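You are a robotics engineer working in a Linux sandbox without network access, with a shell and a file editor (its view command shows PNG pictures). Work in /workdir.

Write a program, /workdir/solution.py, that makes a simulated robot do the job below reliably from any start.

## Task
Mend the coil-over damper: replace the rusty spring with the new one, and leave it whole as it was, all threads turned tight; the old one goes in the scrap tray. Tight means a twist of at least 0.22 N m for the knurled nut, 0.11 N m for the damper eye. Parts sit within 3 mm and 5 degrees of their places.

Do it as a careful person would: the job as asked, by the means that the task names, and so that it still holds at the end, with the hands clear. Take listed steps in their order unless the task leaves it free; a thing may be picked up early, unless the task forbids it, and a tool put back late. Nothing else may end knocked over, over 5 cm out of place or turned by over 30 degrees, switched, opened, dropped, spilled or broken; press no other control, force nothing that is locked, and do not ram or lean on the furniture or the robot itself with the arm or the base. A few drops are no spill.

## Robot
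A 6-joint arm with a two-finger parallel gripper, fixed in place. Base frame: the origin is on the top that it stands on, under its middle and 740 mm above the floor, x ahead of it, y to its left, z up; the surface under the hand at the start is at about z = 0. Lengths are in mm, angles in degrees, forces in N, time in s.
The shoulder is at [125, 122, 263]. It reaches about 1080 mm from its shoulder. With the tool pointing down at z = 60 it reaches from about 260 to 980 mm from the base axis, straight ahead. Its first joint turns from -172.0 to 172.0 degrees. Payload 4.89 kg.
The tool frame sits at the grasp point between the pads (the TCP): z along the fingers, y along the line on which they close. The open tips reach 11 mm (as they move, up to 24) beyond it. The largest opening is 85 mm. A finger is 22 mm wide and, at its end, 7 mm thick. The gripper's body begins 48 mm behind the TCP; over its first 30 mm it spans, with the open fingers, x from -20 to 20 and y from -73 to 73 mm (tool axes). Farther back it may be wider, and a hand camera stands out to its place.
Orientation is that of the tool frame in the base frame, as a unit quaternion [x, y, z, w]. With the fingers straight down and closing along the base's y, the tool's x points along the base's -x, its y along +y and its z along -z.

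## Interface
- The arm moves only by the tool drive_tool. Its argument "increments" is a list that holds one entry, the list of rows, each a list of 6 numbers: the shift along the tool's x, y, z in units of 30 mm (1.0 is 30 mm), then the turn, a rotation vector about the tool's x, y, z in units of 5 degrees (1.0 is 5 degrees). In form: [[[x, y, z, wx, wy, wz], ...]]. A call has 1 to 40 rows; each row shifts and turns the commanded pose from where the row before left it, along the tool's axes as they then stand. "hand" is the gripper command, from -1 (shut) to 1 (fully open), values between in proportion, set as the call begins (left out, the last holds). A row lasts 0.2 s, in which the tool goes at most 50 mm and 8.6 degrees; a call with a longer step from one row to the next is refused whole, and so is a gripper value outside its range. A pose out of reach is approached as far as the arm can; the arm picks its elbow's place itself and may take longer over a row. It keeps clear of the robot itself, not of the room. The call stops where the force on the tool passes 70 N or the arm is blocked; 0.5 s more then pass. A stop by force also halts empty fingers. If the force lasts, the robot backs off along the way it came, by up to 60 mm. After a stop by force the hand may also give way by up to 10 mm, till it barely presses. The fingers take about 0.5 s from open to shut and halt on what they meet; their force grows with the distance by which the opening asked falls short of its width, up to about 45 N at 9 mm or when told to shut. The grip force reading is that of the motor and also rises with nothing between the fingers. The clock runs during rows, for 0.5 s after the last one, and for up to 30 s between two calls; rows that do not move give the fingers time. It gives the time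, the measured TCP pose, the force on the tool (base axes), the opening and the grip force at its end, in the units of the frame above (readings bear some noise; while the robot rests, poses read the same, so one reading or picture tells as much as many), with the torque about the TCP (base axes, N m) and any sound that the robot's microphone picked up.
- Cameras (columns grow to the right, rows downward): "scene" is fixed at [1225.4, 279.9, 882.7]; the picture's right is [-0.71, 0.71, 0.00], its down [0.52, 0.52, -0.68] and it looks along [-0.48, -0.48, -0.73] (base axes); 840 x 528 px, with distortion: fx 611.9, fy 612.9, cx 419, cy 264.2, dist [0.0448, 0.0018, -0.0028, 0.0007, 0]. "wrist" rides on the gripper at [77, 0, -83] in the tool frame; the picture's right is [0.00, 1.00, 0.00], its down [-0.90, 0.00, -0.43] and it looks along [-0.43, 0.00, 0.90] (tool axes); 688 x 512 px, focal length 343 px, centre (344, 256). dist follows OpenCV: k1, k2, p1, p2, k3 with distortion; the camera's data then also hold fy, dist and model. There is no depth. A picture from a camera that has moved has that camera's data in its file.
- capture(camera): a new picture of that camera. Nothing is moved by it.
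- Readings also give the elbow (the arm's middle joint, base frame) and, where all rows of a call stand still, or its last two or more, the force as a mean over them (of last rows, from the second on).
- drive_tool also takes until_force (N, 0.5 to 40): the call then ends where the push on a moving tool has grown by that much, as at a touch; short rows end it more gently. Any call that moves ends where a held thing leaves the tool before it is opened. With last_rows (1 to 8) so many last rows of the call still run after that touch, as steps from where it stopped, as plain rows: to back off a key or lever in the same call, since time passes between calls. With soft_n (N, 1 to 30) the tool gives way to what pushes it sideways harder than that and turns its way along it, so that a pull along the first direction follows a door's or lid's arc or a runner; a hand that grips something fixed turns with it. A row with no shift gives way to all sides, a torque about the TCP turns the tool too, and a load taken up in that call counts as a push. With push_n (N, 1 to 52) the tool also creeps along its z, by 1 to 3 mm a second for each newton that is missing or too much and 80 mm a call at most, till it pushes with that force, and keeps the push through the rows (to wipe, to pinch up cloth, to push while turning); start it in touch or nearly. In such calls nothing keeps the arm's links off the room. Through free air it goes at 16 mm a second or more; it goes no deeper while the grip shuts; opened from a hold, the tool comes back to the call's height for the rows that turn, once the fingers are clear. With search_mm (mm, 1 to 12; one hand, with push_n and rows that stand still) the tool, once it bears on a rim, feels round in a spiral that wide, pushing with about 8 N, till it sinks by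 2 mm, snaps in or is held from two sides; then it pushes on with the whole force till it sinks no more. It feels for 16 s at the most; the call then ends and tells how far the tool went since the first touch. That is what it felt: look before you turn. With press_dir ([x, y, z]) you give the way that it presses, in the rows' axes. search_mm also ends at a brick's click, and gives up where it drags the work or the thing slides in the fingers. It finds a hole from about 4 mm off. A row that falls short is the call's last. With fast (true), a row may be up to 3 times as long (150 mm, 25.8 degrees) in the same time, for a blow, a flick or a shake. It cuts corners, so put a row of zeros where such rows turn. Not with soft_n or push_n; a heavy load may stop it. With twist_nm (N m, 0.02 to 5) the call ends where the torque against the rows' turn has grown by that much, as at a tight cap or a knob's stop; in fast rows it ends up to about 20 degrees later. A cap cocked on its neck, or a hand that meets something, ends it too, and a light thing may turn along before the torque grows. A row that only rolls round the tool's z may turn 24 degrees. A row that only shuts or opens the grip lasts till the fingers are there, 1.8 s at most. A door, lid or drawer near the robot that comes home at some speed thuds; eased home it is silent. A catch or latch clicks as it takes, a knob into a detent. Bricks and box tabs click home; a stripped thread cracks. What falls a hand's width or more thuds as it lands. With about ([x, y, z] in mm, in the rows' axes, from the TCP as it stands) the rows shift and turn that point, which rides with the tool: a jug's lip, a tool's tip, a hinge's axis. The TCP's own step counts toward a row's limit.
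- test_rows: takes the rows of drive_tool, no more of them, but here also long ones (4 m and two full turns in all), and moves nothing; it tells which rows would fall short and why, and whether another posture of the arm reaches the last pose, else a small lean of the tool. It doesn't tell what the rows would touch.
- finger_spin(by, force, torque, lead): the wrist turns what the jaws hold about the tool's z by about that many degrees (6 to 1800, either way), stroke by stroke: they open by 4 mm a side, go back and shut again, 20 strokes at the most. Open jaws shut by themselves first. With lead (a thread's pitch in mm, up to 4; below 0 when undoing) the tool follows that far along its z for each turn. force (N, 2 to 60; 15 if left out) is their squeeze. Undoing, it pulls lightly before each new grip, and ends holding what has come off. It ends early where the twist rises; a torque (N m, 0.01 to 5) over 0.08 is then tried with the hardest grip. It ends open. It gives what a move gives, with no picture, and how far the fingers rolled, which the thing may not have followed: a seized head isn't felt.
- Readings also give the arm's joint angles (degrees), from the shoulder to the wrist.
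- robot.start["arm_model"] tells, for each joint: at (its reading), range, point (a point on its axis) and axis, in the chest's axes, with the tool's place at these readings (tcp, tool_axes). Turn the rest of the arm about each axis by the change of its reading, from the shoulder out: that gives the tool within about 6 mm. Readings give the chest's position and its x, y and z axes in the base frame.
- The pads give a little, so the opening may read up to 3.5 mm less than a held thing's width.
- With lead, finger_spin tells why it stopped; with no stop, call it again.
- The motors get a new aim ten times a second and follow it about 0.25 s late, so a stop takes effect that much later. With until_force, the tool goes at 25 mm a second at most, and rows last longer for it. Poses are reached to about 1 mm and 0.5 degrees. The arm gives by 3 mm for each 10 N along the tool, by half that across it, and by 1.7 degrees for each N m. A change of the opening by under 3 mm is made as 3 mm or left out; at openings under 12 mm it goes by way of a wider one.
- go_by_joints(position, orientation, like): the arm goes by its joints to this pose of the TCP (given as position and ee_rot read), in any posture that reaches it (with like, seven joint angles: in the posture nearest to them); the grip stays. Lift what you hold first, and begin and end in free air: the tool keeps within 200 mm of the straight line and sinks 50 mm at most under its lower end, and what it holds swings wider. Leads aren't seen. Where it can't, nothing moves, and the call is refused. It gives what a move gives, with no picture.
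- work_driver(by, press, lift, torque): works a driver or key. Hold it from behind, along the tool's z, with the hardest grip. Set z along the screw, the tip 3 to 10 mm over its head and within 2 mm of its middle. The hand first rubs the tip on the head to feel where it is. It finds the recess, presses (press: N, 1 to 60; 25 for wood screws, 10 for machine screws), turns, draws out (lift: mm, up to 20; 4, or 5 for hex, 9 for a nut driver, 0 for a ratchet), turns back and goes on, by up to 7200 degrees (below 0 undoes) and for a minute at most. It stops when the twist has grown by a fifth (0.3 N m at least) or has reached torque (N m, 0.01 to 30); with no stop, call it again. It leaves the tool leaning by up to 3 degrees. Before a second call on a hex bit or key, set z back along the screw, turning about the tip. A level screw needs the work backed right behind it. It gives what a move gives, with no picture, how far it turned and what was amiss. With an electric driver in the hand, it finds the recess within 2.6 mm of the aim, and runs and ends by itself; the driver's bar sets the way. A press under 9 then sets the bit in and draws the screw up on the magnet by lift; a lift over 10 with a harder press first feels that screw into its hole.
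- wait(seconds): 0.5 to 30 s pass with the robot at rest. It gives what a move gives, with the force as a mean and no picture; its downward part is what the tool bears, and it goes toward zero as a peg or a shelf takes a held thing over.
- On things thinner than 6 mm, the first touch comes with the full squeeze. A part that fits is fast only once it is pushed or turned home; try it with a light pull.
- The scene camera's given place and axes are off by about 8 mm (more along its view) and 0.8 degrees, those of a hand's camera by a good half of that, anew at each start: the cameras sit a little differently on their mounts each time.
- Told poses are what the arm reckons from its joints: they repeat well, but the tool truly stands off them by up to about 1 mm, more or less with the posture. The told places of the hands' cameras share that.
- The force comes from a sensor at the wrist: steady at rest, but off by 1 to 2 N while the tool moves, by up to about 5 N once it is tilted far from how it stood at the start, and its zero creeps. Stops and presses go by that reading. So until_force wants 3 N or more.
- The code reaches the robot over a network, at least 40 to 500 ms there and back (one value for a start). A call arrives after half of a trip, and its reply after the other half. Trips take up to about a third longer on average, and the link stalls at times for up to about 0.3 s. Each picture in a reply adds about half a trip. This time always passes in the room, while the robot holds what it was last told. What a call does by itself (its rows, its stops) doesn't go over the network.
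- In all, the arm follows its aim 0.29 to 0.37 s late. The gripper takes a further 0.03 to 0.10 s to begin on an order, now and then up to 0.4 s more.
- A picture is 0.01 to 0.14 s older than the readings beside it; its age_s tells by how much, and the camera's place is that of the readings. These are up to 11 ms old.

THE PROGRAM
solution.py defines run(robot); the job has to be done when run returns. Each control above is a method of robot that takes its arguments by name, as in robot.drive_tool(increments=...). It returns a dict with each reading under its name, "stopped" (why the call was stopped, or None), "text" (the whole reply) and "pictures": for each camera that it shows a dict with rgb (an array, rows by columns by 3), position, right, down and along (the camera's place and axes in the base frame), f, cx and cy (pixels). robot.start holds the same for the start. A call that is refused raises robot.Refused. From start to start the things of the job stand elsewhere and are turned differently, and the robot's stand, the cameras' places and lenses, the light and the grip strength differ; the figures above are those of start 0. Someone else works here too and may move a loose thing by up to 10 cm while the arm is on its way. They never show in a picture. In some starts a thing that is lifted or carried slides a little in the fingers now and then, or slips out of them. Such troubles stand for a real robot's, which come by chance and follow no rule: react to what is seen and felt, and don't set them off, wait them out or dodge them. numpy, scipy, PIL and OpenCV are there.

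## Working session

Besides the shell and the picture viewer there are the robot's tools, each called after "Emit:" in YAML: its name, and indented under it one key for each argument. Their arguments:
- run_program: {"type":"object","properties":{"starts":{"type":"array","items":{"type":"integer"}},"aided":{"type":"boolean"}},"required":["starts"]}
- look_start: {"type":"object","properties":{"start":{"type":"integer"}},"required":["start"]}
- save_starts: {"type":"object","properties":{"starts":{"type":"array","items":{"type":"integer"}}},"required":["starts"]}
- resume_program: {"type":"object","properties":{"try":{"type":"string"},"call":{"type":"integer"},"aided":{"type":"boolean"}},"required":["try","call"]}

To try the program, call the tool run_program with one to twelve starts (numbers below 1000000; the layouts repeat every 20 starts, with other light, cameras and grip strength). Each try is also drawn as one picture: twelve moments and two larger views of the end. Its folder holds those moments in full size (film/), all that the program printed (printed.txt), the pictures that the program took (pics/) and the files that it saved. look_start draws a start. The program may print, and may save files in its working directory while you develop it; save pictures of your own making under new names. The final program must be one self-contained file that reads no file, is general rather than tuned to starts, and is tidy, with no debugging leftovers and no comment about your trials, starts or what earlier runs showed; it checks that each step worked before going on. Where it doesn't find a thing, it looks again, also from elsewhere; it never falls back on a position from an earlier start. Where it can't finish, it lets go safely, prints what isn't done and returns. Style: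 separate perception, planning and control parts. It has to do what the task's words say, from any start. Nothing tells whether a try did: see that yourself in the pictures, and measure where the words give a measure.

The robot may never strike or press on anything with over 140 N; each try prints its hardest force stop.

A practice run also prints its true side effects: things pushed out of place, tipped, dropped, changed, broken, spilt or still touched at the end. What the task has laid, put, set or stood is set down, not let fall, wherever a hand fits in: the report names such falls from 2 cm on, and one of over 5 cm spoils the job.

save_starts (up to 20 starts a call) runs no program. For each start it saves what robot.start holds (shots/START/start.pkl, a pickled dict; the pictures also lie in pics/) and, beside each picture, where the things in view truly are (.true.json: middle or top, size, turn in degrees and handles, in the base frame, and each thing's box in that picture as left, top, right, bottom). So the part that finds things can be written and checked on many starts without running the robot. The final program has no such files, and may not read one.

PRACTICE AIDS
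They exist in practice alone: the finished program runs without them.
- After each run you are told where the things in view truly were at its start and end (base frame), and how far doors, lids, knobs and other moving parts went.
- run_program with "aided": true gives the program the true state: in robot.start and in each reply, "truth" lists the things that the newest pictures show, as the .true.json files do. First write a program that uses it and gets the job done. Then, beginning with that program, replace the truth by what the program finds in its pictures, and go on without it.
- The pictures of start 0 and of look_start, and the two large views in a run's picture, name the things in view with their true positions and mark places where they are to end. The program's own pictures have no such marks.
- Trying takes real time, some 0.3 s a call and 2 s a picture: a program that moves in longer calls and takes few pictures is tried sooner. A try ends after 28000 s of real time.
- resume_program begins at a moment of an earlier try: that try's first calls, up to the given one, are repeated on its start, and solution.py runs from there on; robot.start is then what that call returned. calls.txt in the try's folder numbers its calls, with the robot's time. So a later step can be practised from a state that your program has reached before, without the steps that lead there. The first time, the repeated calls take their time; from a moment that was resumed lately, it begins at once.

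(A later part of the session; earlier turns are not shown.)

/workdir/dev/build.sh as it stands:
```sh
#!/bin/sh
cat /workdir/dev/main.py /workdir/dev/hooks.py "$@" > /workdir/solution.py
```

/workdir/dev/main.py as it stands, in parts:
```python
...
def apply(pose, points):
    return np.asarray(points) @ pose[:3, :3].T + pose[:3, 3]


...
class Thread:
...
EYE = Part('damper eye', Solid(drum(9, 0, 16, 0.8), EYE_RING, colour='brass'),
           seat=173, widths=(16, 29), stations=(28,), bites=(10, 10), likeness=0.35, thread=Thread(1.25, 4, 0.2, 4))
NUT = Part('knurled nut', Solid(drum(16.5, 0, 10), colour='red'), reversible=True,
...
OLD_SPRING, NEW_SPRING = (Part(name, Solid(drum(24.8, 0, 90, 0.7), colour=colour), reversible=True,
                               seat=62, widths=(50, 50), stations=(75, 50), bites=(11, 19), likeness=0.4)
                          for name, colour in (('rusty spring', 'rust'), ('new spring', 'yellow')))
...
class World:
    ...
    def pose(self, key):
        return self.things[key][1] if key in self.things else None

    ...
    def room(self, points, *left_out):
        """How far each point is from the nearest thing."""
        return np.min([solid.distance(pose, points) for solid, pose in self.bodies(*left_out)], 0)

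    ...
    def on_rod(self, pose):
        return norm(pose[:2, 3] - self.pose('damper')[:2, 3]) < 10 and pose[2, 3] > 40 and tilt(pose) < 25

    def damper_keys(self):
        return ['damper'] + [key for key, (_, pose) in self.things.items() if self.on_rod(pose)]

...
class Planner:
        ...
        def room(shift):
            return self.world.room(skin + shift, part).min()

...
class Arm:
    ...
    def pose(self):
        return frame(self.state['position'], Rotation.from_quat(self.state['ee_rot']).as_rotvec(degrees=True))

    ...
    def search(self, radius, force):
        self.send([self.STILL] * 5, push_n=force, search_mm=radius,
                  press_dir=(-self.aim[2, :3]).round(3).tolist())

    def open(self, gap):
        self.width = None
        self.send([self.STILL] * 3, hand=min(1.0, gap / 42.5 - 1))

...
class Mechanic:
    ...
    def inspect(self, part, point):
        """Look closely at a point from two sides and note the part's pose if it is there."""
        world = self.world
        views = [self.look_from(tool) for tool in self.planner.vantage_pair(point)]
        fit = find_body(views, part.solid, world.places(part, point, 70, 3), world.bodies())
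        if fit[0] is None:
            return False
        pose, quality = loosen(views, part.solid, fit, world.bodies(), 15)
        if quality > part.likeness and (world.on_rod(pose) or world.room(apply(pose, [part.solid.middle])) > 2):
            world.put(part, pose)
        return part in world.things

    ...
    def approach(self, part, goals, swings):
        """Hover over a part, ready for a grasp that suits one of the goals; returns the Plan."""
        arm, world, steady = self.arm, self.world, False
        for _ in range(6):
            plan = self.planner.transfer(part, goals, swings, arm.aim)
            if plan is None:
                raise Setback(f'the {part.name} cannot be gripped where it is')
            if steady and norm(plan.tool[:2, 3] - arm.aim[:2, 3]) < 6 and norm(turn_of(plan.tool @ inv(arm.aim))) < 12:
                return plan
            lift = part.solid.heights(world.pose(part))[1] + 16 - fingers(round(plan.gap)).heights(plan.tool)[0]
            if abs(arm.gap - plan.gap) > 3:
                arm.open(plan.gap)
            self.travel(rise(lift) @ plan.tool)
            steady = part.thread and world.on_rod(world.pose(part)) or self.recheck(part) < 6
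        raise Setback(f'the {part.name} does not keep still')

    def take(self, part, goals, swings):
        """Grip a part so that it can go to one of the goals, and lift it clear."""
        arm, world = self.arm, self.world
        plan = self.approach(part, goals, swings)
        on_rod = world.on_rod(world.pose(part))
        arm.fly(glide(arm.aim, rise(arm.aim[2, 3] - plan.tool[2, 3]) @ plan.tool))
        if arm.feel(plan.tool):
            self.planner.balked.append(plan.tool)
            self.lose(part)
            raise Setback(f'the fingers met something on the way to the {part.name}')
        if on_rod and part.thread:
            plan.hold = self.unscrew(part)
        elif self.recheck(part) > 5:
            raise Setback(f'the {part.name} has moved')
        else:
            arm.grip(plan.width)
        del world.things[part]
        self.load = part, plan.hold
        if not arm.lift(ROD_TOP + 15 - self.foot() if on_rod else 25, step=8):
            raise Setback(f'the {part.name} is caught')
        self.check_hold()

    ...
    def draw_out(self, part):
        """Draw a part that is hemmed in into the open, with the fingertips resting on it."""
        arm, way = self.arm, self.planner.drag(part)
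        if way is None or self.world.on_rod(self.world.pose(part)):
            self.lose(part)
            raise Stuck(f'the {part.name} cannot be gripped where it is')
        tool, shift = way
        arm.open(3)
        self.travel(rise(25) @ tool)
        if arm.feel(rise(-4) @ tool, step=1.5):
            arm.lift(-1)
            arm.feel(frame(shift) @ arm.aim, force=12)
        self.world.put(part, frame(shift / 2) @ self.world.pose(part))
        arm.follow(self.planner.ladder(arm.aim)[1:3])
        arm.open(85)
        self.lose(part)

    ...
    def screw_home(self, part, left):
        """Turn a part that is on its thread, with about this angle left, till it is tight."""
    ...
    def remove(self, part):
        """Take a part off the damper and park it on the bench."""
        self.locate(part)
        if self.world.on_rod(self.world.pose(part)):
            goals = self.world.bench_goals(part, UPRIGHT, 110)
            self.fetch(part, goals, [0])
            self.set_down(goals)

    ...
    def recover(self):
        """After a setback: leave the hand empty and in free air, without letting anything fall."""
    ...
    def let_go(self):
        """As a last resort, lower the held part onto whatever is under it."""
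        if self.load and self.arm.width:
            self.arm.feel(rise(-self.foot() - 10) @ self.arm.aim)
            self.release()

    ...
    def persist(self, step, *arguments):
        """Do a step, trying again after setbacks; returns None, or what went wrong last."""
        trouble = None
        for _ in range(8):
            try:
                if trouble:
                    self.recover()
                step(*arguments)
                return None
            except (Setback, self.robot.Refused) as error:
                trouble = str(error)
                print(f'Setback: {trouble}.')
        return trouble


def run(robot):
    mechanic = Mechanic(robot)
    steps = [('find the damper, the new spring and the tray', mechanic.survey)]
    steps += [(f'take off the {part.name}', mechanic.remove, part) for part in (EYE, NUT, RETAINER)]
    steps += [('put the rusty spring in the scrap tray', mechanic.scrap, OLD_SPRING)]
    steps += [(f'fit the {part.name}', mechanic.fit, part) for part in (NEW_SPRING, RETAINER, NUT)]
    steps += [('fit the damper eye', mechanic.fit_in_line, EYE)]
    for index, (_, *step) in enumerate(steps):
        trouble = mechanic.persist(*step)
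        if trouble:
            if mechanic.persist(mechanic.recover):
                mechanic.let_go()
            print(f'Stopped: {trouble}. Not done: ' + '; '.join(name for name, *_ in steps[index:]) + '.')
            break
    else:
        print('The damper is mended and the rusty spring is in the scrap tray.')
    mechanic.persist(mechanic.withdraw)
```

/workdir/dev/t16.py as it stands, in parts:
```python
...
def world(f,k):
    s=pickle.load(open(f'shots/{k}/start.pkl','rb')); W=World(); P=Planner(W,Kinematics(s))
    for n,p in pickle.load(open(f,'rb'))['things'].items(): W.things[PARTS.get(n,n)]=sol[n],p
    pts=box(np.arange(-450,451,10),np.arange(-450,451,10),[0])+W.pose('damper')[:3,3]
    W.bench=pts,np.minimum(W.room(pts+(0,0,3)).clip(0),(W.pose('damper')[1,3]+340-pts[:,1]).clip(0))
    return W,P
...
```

```bash
cd /workdir; awk '/== scrap/{f=1} f' runs/016_start46/log.txt | cut -c1-230 | head -90
```

```text
== scrap (rusty spring) at call 171
  transfer(rusty spring) -> Plan(tool=<[807.5, -154.5, 146.6] yaw -15 lean [15.0, -4.0]> gap=76) [0.4s]
  transfer(rusty spring) -> Plan(tool=<[807.5, -154.5, 146.6] yaw -15 lean [15.0, -4.0]> gap=76) [0.3s]
      #172 t=329.7 rows=3 {'hand': 0.7882352941176471} p=[860.0, -5.2, 48.7] yaw=-14.8 lean=[-0.1, 0.0] F=[-0.51, 0.04, -0.64] T=0.0 Z=-0.006 gap=76.0 
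      #173 t=334.5 rows=19 {} p=[806.8, -153.9, 184.9] yaw=-14.7 lean=[14.3, -3.7] F=[-0.7, 1.1, 0.5] T=-0.04 Z=-0.006 gap=76.0 
      #174 picture v024
  settle() -> (<[810.5, -155.2, 62.0] head 2.9 tilt 0.0>, 0.91) [0.0s]
  recheck(rusty spring) -> 0.55 [0.0s]
  transfer(rusty spring) -> Plan(tool=<[808.0, -154.6, 146.6] yaw -15 lean [15.0, -4.0]> gap=76) [0.3s]
      #175 t=336.4 rows=2 {} p=[807.6, -154.3, 185.2] yaw=-14.7 lean=[14.3, -3.7] F=[-0.6, 0.8, 0.5] T=-0.04 Z=-0.006 gap=76.0 
      #176 t=340.1 rows=14 {'until_force': 4} p=[807.8, -154.5, 146.6] yaw=-14.7 lean=[14.3, -3.7] F=[-1.2, 1.2, 1.7] T=-0.03 Z=-0.006 gap=76.0 
      #177 picture v025
  settle() -> (<[811.1, -155.3, 62.0] head 2.7 tilt 0.0>, 0.76) [0.0s]
  recheck(rusty spring) -> 0.59 [0.0s]
      #178 t=342.6 rows=4 {'hand': -1.0} p=[807.7, -154.4, 147.0] yaw=-14.7 lean=[14.6, -4.0] F=[-1.38, 0.95, 3.16] T=0.0 Z=-0.006 gap=48.8 
      #179 t=345.1 rows=17 {} p=[808.0, -154.5, 218.2] yaw=-14.7 lean=[14.6, -4.0] F=[-1.2, 0.9, 0.5] T=-0.04 Z=-0.006 gap=0.0 ['stopped in row 10: the held thing left the tool; the commanded pose is now the measured one']
  !! take: the part slipped out of the fingers
  !! scrap: the part slipped out of the fingers
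== recover () at call 179
      #181 t=351.4 rows=3 {'hand': -0.7176470588235294} p=[808.0, -154.6, 218.1] yaw=-14.7 lean=[14.4, -4.0] F=[-1.12, 0.74, 0.45] T=-0.03 Z=-0.006 gap=12.1 
      #182 t=353.0 rows=4 {} p=[807.6, -154.5, 317.9] yaw=-14.7 lean=[14.4, -4.0] F=[-1.4, 0.6, 1.1] T=-0.03 Z=-0.006 gap=12.1 
      #183 t=355.1 rows=3 {'hand': 1.0} p=[807.7, -154.5, 317.8] yaw=-14.7 lean=[14.4, -4.0] F=[-1.4, 0.7, 1.13] T=-0.03 Z=-0.006 gap=84.8 
  recover() -> None [0.0s]
== scrap (rusty spring) at call 183
      #184 t=356.7 rows=4 {} p=[804.9, -153.5, 330.1] yaw=-21.6 lean=[0.0, 0.2] F=[0.7, -0.2, 0.0] T=0.01 Z=-0.006 gap=84.8 
      #185 picture v026
  settle() -> (<[1031.2, -154.5, -0.0] head 0.4 tilt 0.0>, 0.99) [0.0s]
  find_tray() -> <[1031.2, -154.5, -0.0] head 0.4 tilt 0.0> [0.1s]
  track_tray() -> False [0.1s]
  settle() -> (<[917.4, -284.7, 0.0] head 9.6 tilt 0.0>, 0.93) [0.0s]
== inspect (rusty spring, [810.0, -155.1, 113.0]) at call 185
      #186 t=362.0 rows=19 {} p=[810.4, -156.3, 352.7] yaw=-161.9 lean=[0.0, -0.2] F=[-0.4, 0.4, 0.5] T=-0.01 Z=-0.006 gap=84.8 
      #187 picture v027
      #188 t=366.9 rows=19 {} p=[810.3, -156.1, 353.0] yaw=-22.1 lean=[-0.1, -0.1] F=[-0.4, 0.2, 0.1] T=0.01 Z=-0.006 gap=84.8 
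      #189 picture v028
  settle() -> (<[810.6, -154.3, 62.0] head 0.1 tilt 0.0>, 0.99) [0.0s]
  find_body() -> (<[810.6, -154.3, 62.0] head 0.1 tilt 0.0>, 0.99) [0.8s]
  settle() -> (<[810.6, -154.5, 62.0] head 2.1 tilt 0.2>, 1.00) [0.0s]
  inspect(rusty spring) -> True [1.1s]
  transfer(rusty spring) -> Plan(tool=<[808.1, -153.7, 146.6] yaw -15 lean [14.0, -4.0]> gap=76) [0.3s]
  transfer(rusty spring) -> Plan(tool=<[808.1, -153.7, 146.6] yaw -15 lean [14.0, -4.0]> gap=76) [0.4s]
      #190 t=370.4 rows=3 {'hand': 0.7882352941176471} p=[810.3, -156.1, 352.9] yaw=-22.1 lean=[-0.1, -0.1] F=[-0.5, 0.07, 0.08] T=-0.01 Z=-0.006 gap=76.0 
      #191 t=372.9 rows=8 {} p=[807.6, -154.4, 185.1] yaw=-15.1 lean=[14.4, -4.2] F=[-1.0, 1.1, 1.3] T=-0.02 Z=-0.006 gap=76.0 
      #192 picture v029
  settle() -> (<[810.8, -154.7, 62.0] head 0.8 tilt 0.0>, 0.96) [0.0s]
  recheck(rusty spring) -> 0.50 [0.1s]
  transfer(rusty spring) -> Plan(tool=<[808.4, -154.1, 146.6] yaw -15 lean [14.0, -4.0]> gap=76) [0.3s]
      #193 t=374.8 rows=2 {} p=[808.5, -154.5, 185.1] yaw=-15.1 lean=[14.4, -4.2] F=[-1.2, 1.9, 1.1] T=-0.04 Z=-0.006 gap=76.0 
      #194 t=378.5 rows=14 {'until_force': 4} p=[808.4, -155.0, 146.3] yaw=-15.1 lean=[14.4, -4.2] F=[-1.3, 1.0, 1.2] T=-0.02 Z=-0.006 gap=76.0 
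      #195 picture v030
  settle() -> (<[811.0, -154.5, 62.0] head 3.1 tilt 0.0>, 0.90) [0.0s]
  recheck(rusty spring) -> 0.28 [0.1s]
      #196 t=380.6 rows=4 {'hand': -1.0} p=[808.4, -154.7, 146.5] yaw=-15.1 lean=[14.5, -4.1] F=[-0.67, 1.62, 1.82] T=-0.05 Z=-0.006 gap=48.8 
      #197 t=384.9 rows=17 {} p=[808.7, -154.5, 282.1] yaw=-15.1 lean=[14.4, -4.0] F=[-0.3, 1.0, -1.7] T=-0.04 Z=-0.006 gap=48.8 
      #198 picture v031
  measure_hold(rusty spring) -> <[20.7, 0.1, 81.5] yaw 90 lean [-17.0, -0.0]> [0.0s]
  check_hold(rusty spring) -> None [0.0s]
  take(rusty spring) -> None [0.9s]
  choose(rusty spring) -> <[1005.4, -154.7, 4.0] head -104.8 tilt 0.0> [0.0s]
      #199 t=387.7 rows=14 {} p=[926.7, -154.4, 230.6] yaw=-15.0 lean=[15.5, -4.4] F=[-1.3, 1.0, 2.0] T=-0.03 Z=-0.006 gap=0.0 ['heard: thud', 'stopped in row 9: the held thing left the tool; the commanded pose is now the measured
  !! carry: the part slipped out of the fingers
  !! scrap: the part slipped out of the fingers
== recover () at call 199
      #201 t=394.1 rows=3 {'hand': -0.7176470588235294} p=[926.6, -154.3, 230.5] yaw=-15.0 lean=[15.7, -4.4] F=[-1.33, 0.74, 1.34] T=-0.01 Z=-0.006 gap=12.1 
      #202 t=395.7 rows=4 {} p=[926.5, -154.5, 330.5] yaw=-15.0 lean=[15.7, -4.4] F=[-1.0, 0.8, 1.6] T=-0.04 Z=-0.006 gap=12.1 
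      #203 t=397.7 rows=3 {'hand': 1.0} p=[926.6, -154.6, 330.5] yaw=-15.0 lean=[15.7, -4.4] F=[-1.14, 0.88, 1.57] T=-0.04 Z=-0.006 gap=84.8 
  recover() -> None [0.0s]
== scrap (rusty spring) at call 203
      #204 t=399.8 rows=6 {} p=[808.7, -134.6, 330.3] yaw=-20.5 lean=[-0.1, -0.1] F=[0.2, 0.3, 0.0] T=0.01 Z=-0.006 gap=84.8 
      #205 picture v032
  settle() -> (<[1041.2, -141.9, -0.0] head 2.0 tilt 0.0>, 0.98) [0.0s]
  find_tray() -> <[1041.2, -141.9, -0.0] head 2.0 tilt 0.0> [0.1s]
  track_tray() -> True [0.1s]
  settle() -> (<[925.0, -304.2, 0.0] head 6.2 tilt 0.0>, 0.93) [0.0s]
== inspect (rusty spring, [1099.5, -196.0, 28.8]) at call 205
      #206 t=405.6 rows=22 {} p=[1028.7, -183.0, 182.6] yaw=118.8 lean=[24.6, -4.2] F=[-2.0, 1.4, 1.9] T=-0.08 Z=-0.006 gap=84.8 
      #207 picture v033
      #208 t=410.6 rows=19 {} p=[1029.0, -182.7, 182.6] yaw=-21.0 lean=[24.6, -4.4] F=[-2.2, 1.0, 1.9] T=-0.06 Z=-0.006 gap=84.8 
      #209 picture v034
  settle() -> (<[1111.4, -253.4, 24.8] head -168.8 tilt 90.0>, 0.54) [0.0s]
  find_body() -> (<[1111.4, -253.4, 24.8] head -168.8 tilt 90.0>, 0.54) [0.9s]
  settle() -> (<[1111.6, -252.3, 23.7] head -167.3 tilt 84.6>, 0.76) [0.0s]
  inspect(rusty spring) -> False [1.1s]
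== inspect (rusty spring, [1099.5, -196.0, 28.8]) at call 209
      #210 t=416.6 rows=19 {} p=[1028.8, -182.8, 182.8] yaw=118.8 lean=[24.8, -4.4] F=[-1.5, 1.7, 1.7] T=-0.11 Z=-0.006 gap=84.8 
      #211 picture v035
      #212 t=421.6 rows=19 {} p=[1029.0, -182.6, 182.0] yaw=-21.1 lean=[24.6, -4.3] F=[-2.4, 1.0, 2.0] T=-0.03 Z=-0.006 gap=84.8 
      #213 picture v036
  settle() -> (<[1103.1, -185.8, 4.0] head 2.0 tilt 0.0>, 0.16) [0.0s]
  settle() -> (<[1111.5, -253.5, 24.8] head -168.6 tilt 90.0>, 0.53) [0.0s]
```

View /workdir/runs/016_start46/film.png

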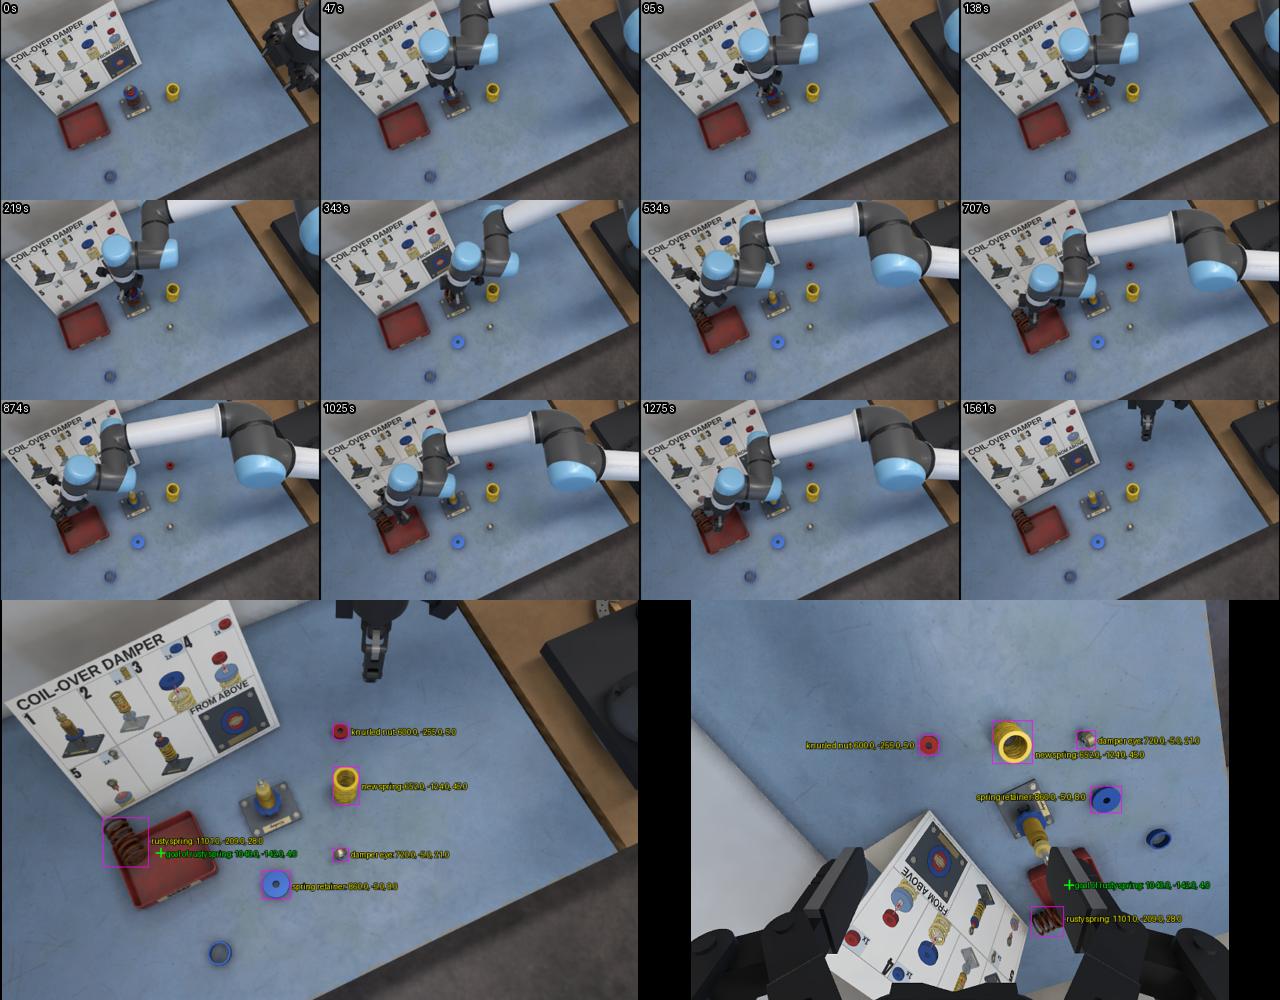

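```bash
cd /workdir && cat > dev/tq.py <<'E'
import sys,re
for r in sys.argv[1:]:
    L=open(f'runs/{r}/log.txt').read().split('\n')
    for i,l in enumerate(L):
        if 'screw_home(' in l:
            j=i-1
            while 'hand' not in L[j]: j-=1
            z=re.search(r' Z=(\S+)',L[j]); z=float(z[1]) if z else 0
            seq=[(float(re.search(r'yaw=(\S+)',x)[1]),float(re.search(r' T=(\S+)',x)[1])-z) for x in L[j:i] if ' T=' in x]
            print(r,l.split('[')[0].strip(),f'z={z:.2f}',' '.join(f'{y:.0f}:{t:.2f}' for y,t in seq))
E
python dev/tq.py $(ls runs | grep '^016_') | cut -c1-250
```

```text
016_start40 screw_home(knurled nut) -> 0.32 z=-0.02 140:0.02 140:0.02 -21:0.01 -73:-0.02 -73:0.37 -74:0.46
016_start40 screw_home(damper eye) -> 0.19 z=-0.04 -3:0.04 -3:0.05 -3:0.21
016_start41 screw_home(knurled nut) -> -25.16 z=-0.03 140:0.00 140:-0.01 -20:-0.02 -77:-0.20 -77:0.24 -78:0.28 -79:0.29 -81:0.30 -82:0.29 -83:0.25 -84:0.22 -86:0.15 -87:0.16 -88:0.16 -89:0.14 -91:0.01 -92:0.09 -93:0.20 -94:0.27 -95:0.31 -96:0.31 -98:
016_start41 screw_home(damper eye) -> 1.48 z=-0.04 -2:0.01 -2:0.00 -2:0.20
016_start42 screw_home(knurled nut) -> -4.60 z=-0.02 140:0.03 140:0.04 -22:0.03 -77:-0.38 -77:0.20 -78:0.30 -79:0.44
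016_start42 screw_home(damper eye) -> 3.44 z=-0.03 -4:-0.01 -4:-0.02 -129:0.02 -170:-0.13 -170:0.12 -172:0.11 -172:0.14 -174:0.16 -175:0.16 -176:0.18 -177:0.18 -179:0.19 -180:0.22
016_start43 screw_home(knurled nut) -> -14.13 z=-0.00 137:0.02 137:0.01 -24:0.04 -92:-0.05 -92:0.45
016_start43 screw_home(damper eye) -> -3.66 z=0.00 -6:0.01 -6:0.03 -6:0.46
016_start44 screw_home(knurled nut) -> 2.51 z=-0.00 139:0.00 139:0.00 -22:0.02 -73:-0.18 -73:0.29 -74:0.40
016_start44 screw_home(damper eye) -> 2.60 z=-0.01 -5:0.01 -5:0.01 -130:0.02 -174:-0.15 -174:0.14 -176:0.13 -177:0.14 -178:0.15 -179:0.18 -180:0.20 -182:0.21
016_start45 screw_home(knurled nut) -> -18.29 z=0.01 140:-0.00 140:-0.00 -21:0.04 -72:-0.26 -72:0.27 -73:0.33 -75:0.26 -76:0.27 -77:0.24 -78:0.22 -80:0.20 -81:0.17 -82:0.15 -83:0.09 -84:0.14 -86:0.01 -87:0.01 -88:0.12 -89:0.18 -90:0.27 -91:0.32 -92:0
016_start45 screw_home(damper eye) -> 4.29 z=0.02 -4:0.02 -4:0.02 -126:0.04 -170:-0.16 -170:0.14 -172:0.15 -172:0.17 -174:0.17 -175:0.18 -176:0.20
016_start54 screw_home(knurled nut) -> -6.10 z=-0.00 139:0.00 139:0.00 -22:0.02 -80:-0.28 -80:0.25 -81:0.32 -82:0.38
016_start54 screw_home(damper eye) -> -0.52 z=-0.02 -3:0.04 -3:0.06 -4:0.21
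016_start55 screw_home(knurled nut) -> -21.08 z=0.01 140:-0.03 140:-0.02 -21:0.03 -73:-0.17 -73:0.15 -74:0.14 -75:0.27 -76:0.21 -78:0.22 -79:0.22 -80:0.18 -82:0.14 -82:0.10 -84:0.12 -85:0.04 -86:0.03 -87:0.04 -88:0.19 -90:0.27 -90:0.28 -92:0.36 -93:0
016_start55 screw_home(damper eye) -> 3.14 z=0.01 -4:-0.01 -4:-0.02 -129:0.03 -174:-0.16 -174:0.13 -175:0.14 -177:0.16 -178:0.18 -179:0.18 -180:0.20
016_start57 screw_home(knurled nut) -> -4.07 z=-0.00 93:0.03 93:0.02 -68:0.02 -122:-0.32 -122:0.22 -123:0.31 -124:0.37 -126:0.47
016_start57 screw_home(damper eye) -> -3.34 z=-0.02 -49:0.05 -49:0.07 -50:0.20 -51:0.35
016_start58 screw_home(knurled nut) -> 0.23 z=-0.01 137:0.01 137:0.02 -24:0.03 -75:-0.26 -75:0.23 -76:0.38 -77:0.45
016_start58 screw_home(damper eye) -> -3.18 z=-0.02 -6:0.03 -6:0.04 -6:0.20
016_start59 screw_home(knurled nut) -> -4.75 z=0.00 132:0.01 132:-0.00 -29:0.04 -84:-0.29 -84:0.20 -85:0.36 -86:0.36 -87:0.42
016_start59 screw_home(damper eye) -> -19.27 z=0.01 -10:0.03 -10:0.04 -11:0.16 -12:0.19 -13:0.18 -14:0.18 -16:0.19 -17:0.19 -18:0.20 -19:0.20 -20:0.18 -21:0.43
016_start59 screw_home(damper eye) -> -2.95 z=0.01 -12:0.02 -12:0.01 -129:0.03 -172:-0.13 -172:0.15 -173:0.12 -175:0.14 -176:0.16 -177:0.18 -178:0.18 -179:0.18 -180:0.20 -182:0.20 -183:0.20 -184:0.19 -185:0.19 -186:0.22
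016_start59 screw_home(damper eye) -> 1.72 z=0.00 -12:0.03 -12:0.02 -129:0.03 -172:-0.14 -172:0.12 -174:0.15 -175:0.14 -176:0.16 -177:0.17 -178:0.17 -179:0.20 -181:0.20 -182:0.21
```

```bash
cd /workdir && cat dev/pm.py | head -20; python dev/pm.py /tmp/a.png 2 1 - runs/016_start46/v032.pkl runs/016_start46/v033.pkl runs/016_start46/v034.pkl runs/016_start46/v037.pkl; for r in 40 41 43 54 57 58; do awk '/start_thread\(damper/{f=1} f' runs/016_start$r/log.txt | grep -B32 'screw_home(damper' | grep "rows=2 {}" | sed -E 's/.*yaw=(\S+).* T=(\S+) Z=(\S+).*/\1 \2 \3/' | awk '{printf "%.0f:%.2f ", $1, $2-$3} END{print ""}'; done
```

```text
import sys, pickle, numpy as np, cv2
def pm(files, out, cols=3, scale=1.0, crop=None):
    ims=[]
    for f in files:
        im=pickle.load(open(f,'rb'))['pic']['rgb'] if isinstance(f,str) else f
        if crop: im=im[crop[1]:crop[3],crop[0]:crop[2]]
        im=cv2.resize(im,None,fx=scale,fy=scale,interpolation=cv2.INTER_AREA if scale<1 else cv2.INTER_CUBIC)
        ims.append(im)
    h=max(i.shape[0] for i in ims); w=max(i.shape[1] for i in ims)
    W=np.zeros((h*((len(ims)+cols-1)//cols),w*cols,3),np.uint8)
    for i,im in enumerate(ims): W[(i//cols)*h:(i//cols)*h+im.shape[0],(i%cols)*w:(i%cols)*w+im.shape[1]]=im
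    cv2.imwrite(out,W[...,::-1])
if __name__=='__main__':
    crop=None if sys.argv[4]=='-' else list(map(int,sys.argv[4].split(',')))
    pm(sys.argv[5:],sys.argv[1],int(sys.argv[2]),float(sys.argv[3]),crop)
-4:0.01 -4:0.00 -170:0.10 -172:0.10 -173:0.13 -174:0.16 -175:0.16 -177:0.16 -178:0.17 -179:0.16 -180:0.18 -181:0.19 -182:0.17 -3:-0.01 -3:0.21 
-4:0.01 -4:-0.01 -172:0.14 -173:0.07 -174:0.14 -175:0.14 -177:0.12 -178:0.18 -179:0.18 -180:0.18 -181:0.20 -2:-0.02 -2:0.20 
-7:0.01 -8:-0.01 -171:0.13 -172:0.11 -174:0.14 -175:0.15 -176:0.16 -177:0.15 -178:0.17 -179:0.19 -181:0.17 -182:0.16 -183:0.18 -184:0.19 -185:0.18 -6:-0.00 -6:0.46 
-5:0.00 -5:0.00 -175:0.14 -176:0.16 -177:0.15 -178:0.14 -179:0.19 -180:0.18 -182:0.18 -183:0.19 -3:-0.00 -4:0.21 
-51:-0.02 -51:-0.01 -218:0.12 -219:0.16 -221:0.14 -222:0.16 -223:0.16 -224:0.16 -225:0.20 -226:0.18 -228:0.20 -229:0.20 -49:-0.00 -50:0.20 -51:0.35 
-7:-0.00 -7:-0.00 -172:0.14 -173:0.12 -174:0.15 -176:0.15 -177:0.16 -178:0.16 -179:0.19 -180:0.19 -182:0.17 -183:0.17 -184:0.18 -185:0.19 -6:0.00 -6:0.20 
```

View /tmp/a.png

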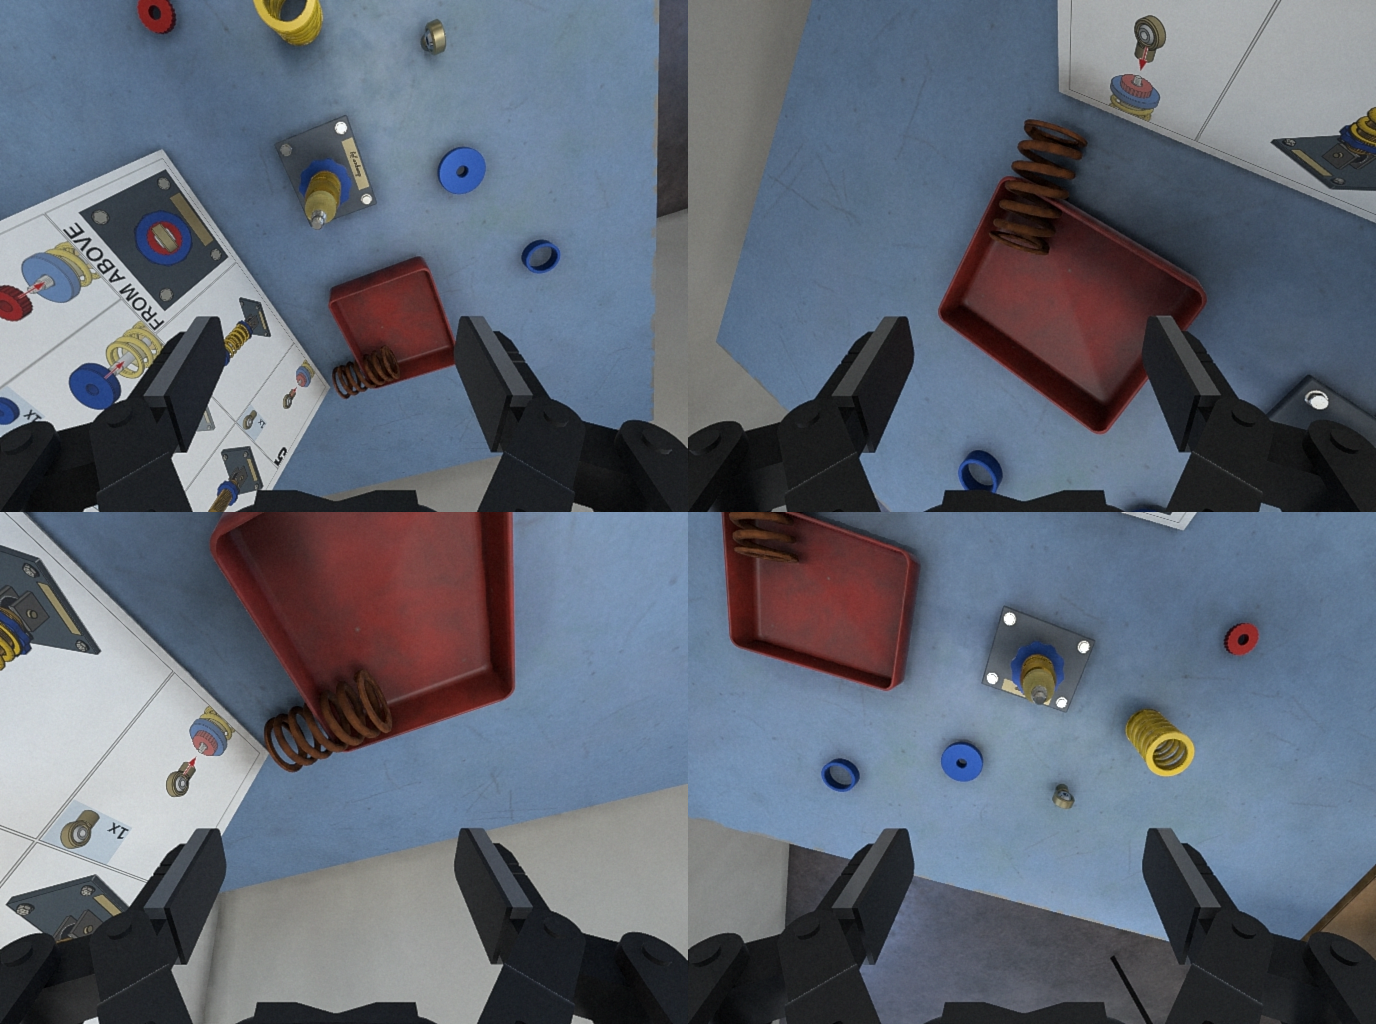

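```bash
cd /workdir && python - <<'E'
p='dev/main.py'; s=open(p).read()
def rep(a,b):
    global s
    assert s.count(a)==1,(a,s.count(a))
    s=s.replace(a,b)
rep("thread=Thread(1.25, 4, 0.2, 4))","thread=Thread(1.25, 4, 0.18, 5))")
rep("""        if quality > part.likeness and (world.on_rod(pose) or world.room(apply(pose, [part.solid.middle])) > 2):
""","""        room = world.room(apply(pose, [part.solid.middle]), *['tray'] * (quality > 0.7))
        if quality > part.likeness and (world.on_rod(pose) or room > 2):
""")
rep("""    def damper_keys(self):
""","""    def mounted(self, part):
        return part in self.things and self.on_rod(self.pose(part))

    def damper_keys(self):
""")
rep("""[key for key, (_, pose) in self.things.items() if self.on_rod(pose)]""","""[key for key in self.things if self.mounted(key)]""")
rep("steady = part.thread and world.on_rod(world.pose(part)) or","steady = part.thread and world.mounted(part) or")
rep("on_rod = world.on_rod(world.pose(part))","on_rod = world.mounted(part)")
rep("if way is None or self.world.on_rod(self.world.pose(part)):","if way is None or self.world.mounted(part):")
rep("        if self.world.on_rod(self.world.pose(part)):\n","        if self.world.mounted(part):\n")
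rep("""    for index, (_, *step) in enumerate(steps):
        trouble = mechanic.persist(*step)
        if trouble:
            if mechanic.persist(mechanic.recover):
                mechanic.let_go()
            print(f'Stopped: {trouble}. Not done: ' + '; '.join(name for name, *_ in steps[index:]) + '.')
            break
    else:
        print('The damper is mended and the rusty spring is in the scrap tray.')
    mechanic.persist(mechanic.withdraw)
""","""    undone = [name for name, *_ in steps]
    for name, *step in steps:
        if mechanic.persist(*step):
            undone.remove(name)
            continue
        if not mechanic.persist(mechanic.recover):
            mechanic.let_go()
        # Once the rusty spring is off the damper, the damper can be made whole wherever that spring lies.
        if OLD_SPRING not in step or mechanic.world.mounted(OLD_SPRING):
            break
    mechanic.persist(mechanic.withdraw)
    print(f'Not done: {"; ".join(undone)}.' if undone else 'The damper is mended and the rusty spring is scrapped.')
""")
rep('''        """Do a step, trying again after setbacks; returns None, or what went wrong last."""
        trouble = None
        for _ in range(8):
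            try:
                if trouble:
                    self.recover()
                step(*arguments)
                return None
            except (Setback, self.robot.Refused) as error:
                trouble = str(error)
                print(f'Setback: {trouble}.')
        return trouble
''','''        """Do a step, trying again after setbacks; True if it was done."""
        for attempt in range(8):
            try:
                if attempt:
                    self.recover()
                step(*arguments)
                return True
            except (Setback, self.robot.Refused) as error:
                print(f'Setback: {error}.')
        return False
''')
rep("""            if mechanic.persist(*step):""","") if False else None
s=s.replace("""        if not mechanic.persist(mechanic.recover):
            mechanic.let_go()
""","""        if not mechanic.persist(mechanic.recover):
            mechanic.let_go()
""")
open(p,'w').write(s)
E
awk 'length>120' dev/main.py; grep -n "def let_go" -A7 dev/main.py; sh dev/build.sh; python -c "import ast;ast.parse(open('/workdir/solution.py').read())"
```

```text
1446:    def let_go(self):
1447-        """As a last resort, lower the held part onto whatever is under it."""
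1448-        if self.load and self.arm.width:
1449-            self.arm.feel(rise(-self.foot() - 10) @ self.arm.aim)
1450-            self.release()
1451-
1452-    def withdraw(self):
1453-        point = self.arm.aim[:3, 3] * min(1, 620 / norm(self.arm.aim[:2, 3]))
```

Emit:
run_program:
  starts: [46,50,51,52,53,60,61,62,63,64,65,66]

```text
start 46: the program ran to its end; ended at 2044 s after 773 calls; force stops 0; side effects: none; picture: runs/017_start46/film.png
truly, at the start (base frame, mm): new spring middle [652.0, -124.0, 45.0], turned 157.0 degrees; spring retainer middle [810.0, -155.0, 154.0], turned 180.0 degrees; knurled nut middle [810.0, -155.0, 167.0], turned -180.0 degrees; damper eye middle [810.0, -155.0, 194.0], turned 180.0 degrees; rusty spring middle [810.0, -155.0, 107.0], turned 180.0 degrees; scrap tray top [1030.0, -155.0, 4.0], turned 180.0 degrees
truly, at the end (base frame, mm): new spring middle [810.0, -154.0, 107.0], turned 142.0 degrees; spring retainer middle [810.0, -155.0, 154.0], turned -180.0 degrees; knurled nut middle [193.0, 138.0, 4.0], turned -60.0 degrees; damper eye middle [720.0, -5.0, 21.0], turned 180.0 degrees; rusty spring middle [1007.0, -156.0, 49.0], turned 180.0 degrees; scrap tray top [1030.0, -155.0, 4.0], turned -180.0 degrees
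Setback: the part slipped out of the fingers.
Setback: the knurled nut is not to be seen.
Setback: the knurled nut is not to be seen.
Setback: the knurled nut is not to be seen.
Setback: the knurled nut is not to be seen.
Setback: the knurled nut is not to be seen.
Setback: the knurled nut is not to be seen.
Setback: the knurled nut is not to be seen.
Not done: fit the knurled nut; fit the damper eye.

start 50: the program ran to its end; ended at 783 s after 408 calls; force stops 0; side effects: none; picture: runs/017_start50/film.png
truly, at the start (base frame, mm): new spring middle [602.0, -58.0, 45.0], turned 106.0 degrees; spring retainer middle [810.0, -155.0, 154.0], turned 180.0 degrees; knurled nut middle [810.0, -155.0, 167.0], turned 180.0 degrees; damper eye middle [810.0, -155.0, 194.0], turned 180.0 degrees; rusty spring middle [810.0, -155.0, 107.0], turned 180.0 degrees; scrap tray top [1030.0, -155.0, 4.0], turned 180.0 degrees
truly, at the end (base frame, mm): new spring middle [811.0, -155.0, 107.0], turned 88.0 degrees; spring retainer middle [810.0, -155.0, 154.0], turned 149.0 degrees; knurled nut middle [810.0, -155.0, 167.0], turned -77.0 degrees; damper eye middle [810.0, -155.0, 194.0], turned -1.0 degrees; rusty spring middle [1006.0, -156.0, 49.0], turned -164.0 degrees; scrap tray top [1030.0, -155.0, 4.0], turned 180.0 degrees
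The damper is mended and the rusty spring is scrapped.

start 51: the program ran to its end; ended at 797 s after 405 calls; force stops 0; side effects: none; picture: runs/017_start51/film.png
truly, at the start (base frame, mm): new spring middle [747.0, -263.0, 45.0], turned 128.0 degrees; spring retainer middle [810.0, -155.0, 154.0], turned 180.0 degrees; knurled nut middle [810.0, -155.0, 167.0], turned -180.0 degrees; damper eye middle [810.0, -155.0, 194.0], turned 180.0 degrees; rusty spring middle [810.0, -155.0, 107.0], turned 180.0 degrees; scrap tray top [1030.0, -155.0, 4.0], turned 180.0 degrees
truly, at the end (base frame, mm): new spring middle [810.0, -154.0, 107.0], turned 124.0 degrees; spring retainer middle [810.0, -155.0, 154.0], turned 164.0 degrees; knurled nut middle [810.0, -155.0, 167.0], turned -77.0 degrees; damper eye middle [810.0, -155.0, 194.0], turned 179.0 degrees; rusty spring middle [1006.0, -156.0, 49.0], turned -180.0 degrees; scrap tray top [1030.0, -155.0, 4.0], turned -180.0 degrees
The damper is mended and the rusty spring is scrapped.

start 52: the program ran to its end; ended at 683 s after 385 calls; force stops 0; side effects: none; picture: runs/017_start52/film.png
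truly, at the start (base frame, mm): new spring middle [790.0, -37.0, 45.0], turned 141.0 degrees; spring retainer middle [760.0, -155.0, 154.0], turned 180.0 degrees; knurled nut middle [760.0, -155.0, 167.0], turned 180.0 degrees; damper eye middle [760.0, -155.0, 194.0], turned 180.0 degrees; rusty spring middle [760.0, -155.0, 107.0], turned 180.0 degrees; scrap tray top [980.0, -155.0, 4.0], turned 180.0 degrees
truly, at the end (base frame, mm): new spring middle [761.0, -156.0, 107.0], turned 122.0 degrees; spring retainer middle [760.0, -155.0, 154.0], turned 165.0 degrees; knurled nut middle [760.0, -155.0, 167.0], turned -80.0 degrees; damper eye middle [760.0, -155.0, 194.0], turned -178.0 degrees; rusty spring middle [983.0, -156.0, 49.0], turned -180.0 degrees; leaflet middle [638.0, -373.0, 133.0], turned 171.0 degrees
The damper is mended and the rusty spring is scrapped.

start 53: the program ran to its end; ended at 822 s after 399 calls; force stops 0; side effects: none; picture: runs/017_start53/film.png
truly, at the start (base frame, mm): new spring middle [660.0, -103.0, 45.0], turned -126.0 degrees; spring retainer middle [810.0, -155.0, 154.0], turned 180.0 degrees; knurled nut middle [810.0, -155.0, 167.0], turned -180.0 degrees; damper eye middle [810.0, -155.0, 194.0], turned 180.0 degrees; rusty spring middle [810.0, -155.0, 107.0], turned 180.0 degrees; scrap tray top [1030.0, -155.0, 4.0], turned 180.0 degrees
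truly, at the end (base frame, mm): new spring middle [810.0, -155.0, 107.0], turned -143.0 degrees; spring retainer middle [810.0, -155.0, 154.0], turned 165.0 degrees; knurled nut middle [810.0, -155.0, 167.0], turned -71.0 degrees; damper eye middle [810.0, -155.0, 194.0], turned -179.0 degrees; rusty spring middle [1001.0, -154.0, 49.0], turned 180.0 degrees
The damper is mended and the rusty spring is scrapped.

start 60: the program ran to its end; ended at 782 s after 419 calls; force stops 0; side effects: none; picture: runs/017_start60/film.png
truly, at the start (base frame, mm): new spring middle [620.0, -234.0, 45.0], turned -122.0 degrees; spring retainer middle [810.0, -155.0, 154.0], turned 180.0 degrees; knurled nut middle [810.0, -155.0, 167.0], turned 180.0 degrees; damper eye middle [810.0, -155.0, 194.0], turned 180.0 degrees; rusty spring middle [810.0, -155.0, 107.0], turned 180.0 degrees; scrap tray top [1030.0, -155.0, 4.0], turned 180.0 degrees
truly, at the end (base frame, mm): new spring middle [809.0, -155.0, 107.0], turned -122.0 degrees; spring retainer middle [809.0, -155.0, 154.0], turned 162.0 degrees; knurled nut middle [810.0, -155.0, 167.0], turned -77.0 degrees; damper eye middle [810.0, -155.0, 194.0], turned -177.0 degrees; rusty spring middle [1007.0, -156.0, 49.0], turned 180.0 degrees
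Setback: the part slipped out of the fingers.
The damper is mended and the rusty spring is scrapped.

start 61: the program ran to its end; ended at 798 s after 409 calls; force stops 0; side effects: none; picture: runs/017_start61/film.png
truly, at the start (base frame, mm): new spring middle [873.0, -232.0, 45.0], turned 87.0 degrees; spring retainer middle [810.0, -155.0, 154.0], turned 180.0 degrees; knurled nut middle [810.0, -155.0, 167.0], turned -180.0 degrees; damper eye middle [810.0, -155.0, 194.0], turned 180.0 degrees; rusty spring middle [810.0, -155.0, 107.0], turned 180.0 degrees; scrap tray top [1030.0, -155.0, 4.0], turned 180.0 degrees
truly, at the end (base frame, mm): new spring middle [811.0, -156.0, 107.0], turned 58.0 degrees; spring retainer middle [810.0, -155.0, 154.0], turned 166.0 degrees; knurled nut middle [810.0, -155.0, 167.0], turned -75.0 degrees; damper eye middle [810.0, -155.0, 194.0], turned 179.0 degrees; rusty spring middle [1007.0, -156.0, 49.0], turned 179.0 degrees
The damper is mended and the rusty spring is scrapped.

start 62: the program ran to its end; ended at 827 s after 412 calls; force stops 0; side effects: none; picture: runs/017_start62/film.png
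truly, at the start (base frame, mm): new spring middle [726.0, -62.0, 45.0], turned -7.0 degrees; spring retainer middle [810.0, -155.0, 154.0], turned 180.0 degrees; knurled nut middle [810.0, -155.0, 167.0], turned -180.0 degrees; damper eye middle [810.0, -155.0, 194.0], turned 180.0 degrees; rusty spring middle [810.0, -155.0, 107.0], turned 180.0 degrees; scrap tray top [1030.0, -155.0, 4.0], turned 180.0 degrees
truly, at the end (base frame, mm): new spring middle [809.0, -155.0, 107.0], turned -23.0 degrees; spring retainer middle [810.0, -155.0, 154.0], turned -180.0 degrees; knurled nut middle [810.0, -155.0, 167.0], turned -87.0 degrees; damper eye middle [810.0, -155.0, 194.0], turned -180.0 degrees; rusty spring middle [1000.0, -156.0, 49.0], turned 179.0 degrees; scrap tray top [1030.0, -155.0, 4.0], turned 180.0 degrees
The damper is mended and the rusty spring is scrapped.

start 63: the program ran to its end; ended at 750 s after 399 calls; force stops 0; side effects: none; picture: runs/017_start63/film.png
truly, at the start (base frame, mm): new spring middle [688.0, -204.0, 45.0], turned 62.0 degrees; spring retainer middle [810.0, -205.0, 154.0], turned 180.0 degrees; knurled nut middle [810.0, -205.0, 167.0], turned -180.0 degrees; damper eye middle [810.0, -205.0, 194.0], turned 180.0 degrees; rusty spring middle [810.0, -205.0, 107.0], turned 180.0 degrees; scrap tray top [1030.0, -205.0, 4.0], turned 180.0 degrees
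truly, at the end (base frame, mm): new spring middle [810.0, -205.0, 107.0], turned 60.0 degrees; spring retainer middle [810.0, -205.0, 154.0], turned 165.0 degrees; knurled nut middle [810.0, -205.0, 167.0], turned -59.0 degrees; damper eye middle [810.0, -205.0, 194.0], turned -179.0 degrees; rusty spring middle [1007.0, -204.0, 49.0], turned -164.0 degrees; scrap tray top [1030.0, -205.0, 4.0], turned 180.0 degrees
The damper is mended and the rusty spring is scrapped.

start 64: the program ran to its end; ended at 679 s after 387 calls; force stops 0; side effects: none; picture: runs/017_start64/film.png
truly, at the start (base frame, mm): new spring middle [574.0, -364.0, 45.0], turned 57.0 degrees; spring retainer middle [760.0, -155.0, 154.0], turned 180.0 degrees; knurled nut middle [760.0, -155.0, 167.0], turned -180.0 degrees; damper eye middle [760.0, -155.0, 194.0], turned 180.0 degrees; rusty spring middle [760.0, -155.0, 107.0], turned 180.0 degrees; scrap tray top [980.0, -155.0, 4.0], turned 180.0 degrees
truly, at the end (base frame, mm): new spring middle [761.0, -155.0, 107.0], turned 66.0 degrees; spring retainer middle [760.0, -155.0, 154.0], turned 166.0 degrees; knurled nut middle [760.0, -155.0, 167.0], turned -60.0 degrees; damper eye middle [760.0, -155.0, 194.0], turned -177.0 degrees; rusty spring middle [983.0, -156.0, 49.0], turned 179.0 degrees
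The damper is mended and the rusty spring is scrapped.

start 65: the program ran to its end; ended at 880 s after 432 calls; force stops 0; side effects: none; picture: runs/017_start65/film.png
truly, at the start (base frame, mm): new spring middle [680.0, -186.0, 45.0], turned 88.0 degrees; spring retainer middle [810.0, -155.0, 154.0], turned 180.0 degrees; knurled nut middle [810.0, -155.0, 167.0], turned -180.0 degrees; damper eye middle [810.0, -155.0, 194.0], turned 180.0 degrees; rusty spring middle [810.0, -155.0, 107.0], turned 180.0 degrees; scrap tray top [1030.0, -155.0, 4.0], turned 180.0 degrees
truly, at the end (base frame, mm): new spring middle [810.0, -155.0, 107.0], turned 87.0 degrees; spring retainer middle [810.0, -155.0, 154.0], turned -179.0 degrees; knurled nut middle [810.0, -155.0, 167.0], turned 62.0 degrees; damper eye middle [810.0, -155.0, 194.0], turned -179.0 degrees; rusty spring middle [1004.0, -154.0, 49.0], turned -180.0 degrees; scrap tray top [1030.0, -155.0, 4.0], turned 180.0 degrees; leaflet middle [712.0, -404.0, 133.0], turned -165.0 degrees
Setback: the part slipped out of the fingers.
Setback: the thread of the knurled nut did not take.
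Setback: the part slipped out of the fingers.
The damper is mended and the rusty spring is scrapped.

start 66: the program ran to its end; ended at 733 s after 390 calls; force stops 0; side effects: none; picture: runs/017_start66/film.png
truly, at the start (base frame, mm): new spring middle [652.0, -125.0, 45.0], turned 157.0 degrees; spring retainer middle [810.0, -155.0, 154.0], turned 180.0 degrees; knurled nut middle [810.0, -155.0, 167.0], turned 180.0 degrees; damper eye middle [810.0, -155.0, 194.0], turned 180.0 degrees; rusty spring middle [810.0, -155.0, 107.0], turned 180.0 degrees; scrap tray top [1030.0, -155.0, 4.0], turned 180.0 degrees
truly, at the end (base frame, mm): new spring middle [809.0, -154.0, 107.0], turned 154.0 degrees; spring retainer middle [810.0, -155.0, 154.0], turned -180.0 degrees; knurled nut middle [810.0, -155.0, 167.0], turned -92.0 degrees; damper eye middle [810.0, -155.0, 194.0], turned -179.0 degrees; rusty spring middle [1007.0, -155.0, 49.0], turned -180.0 degrees
The damper is mended and the rusty spring is scrapped.
```

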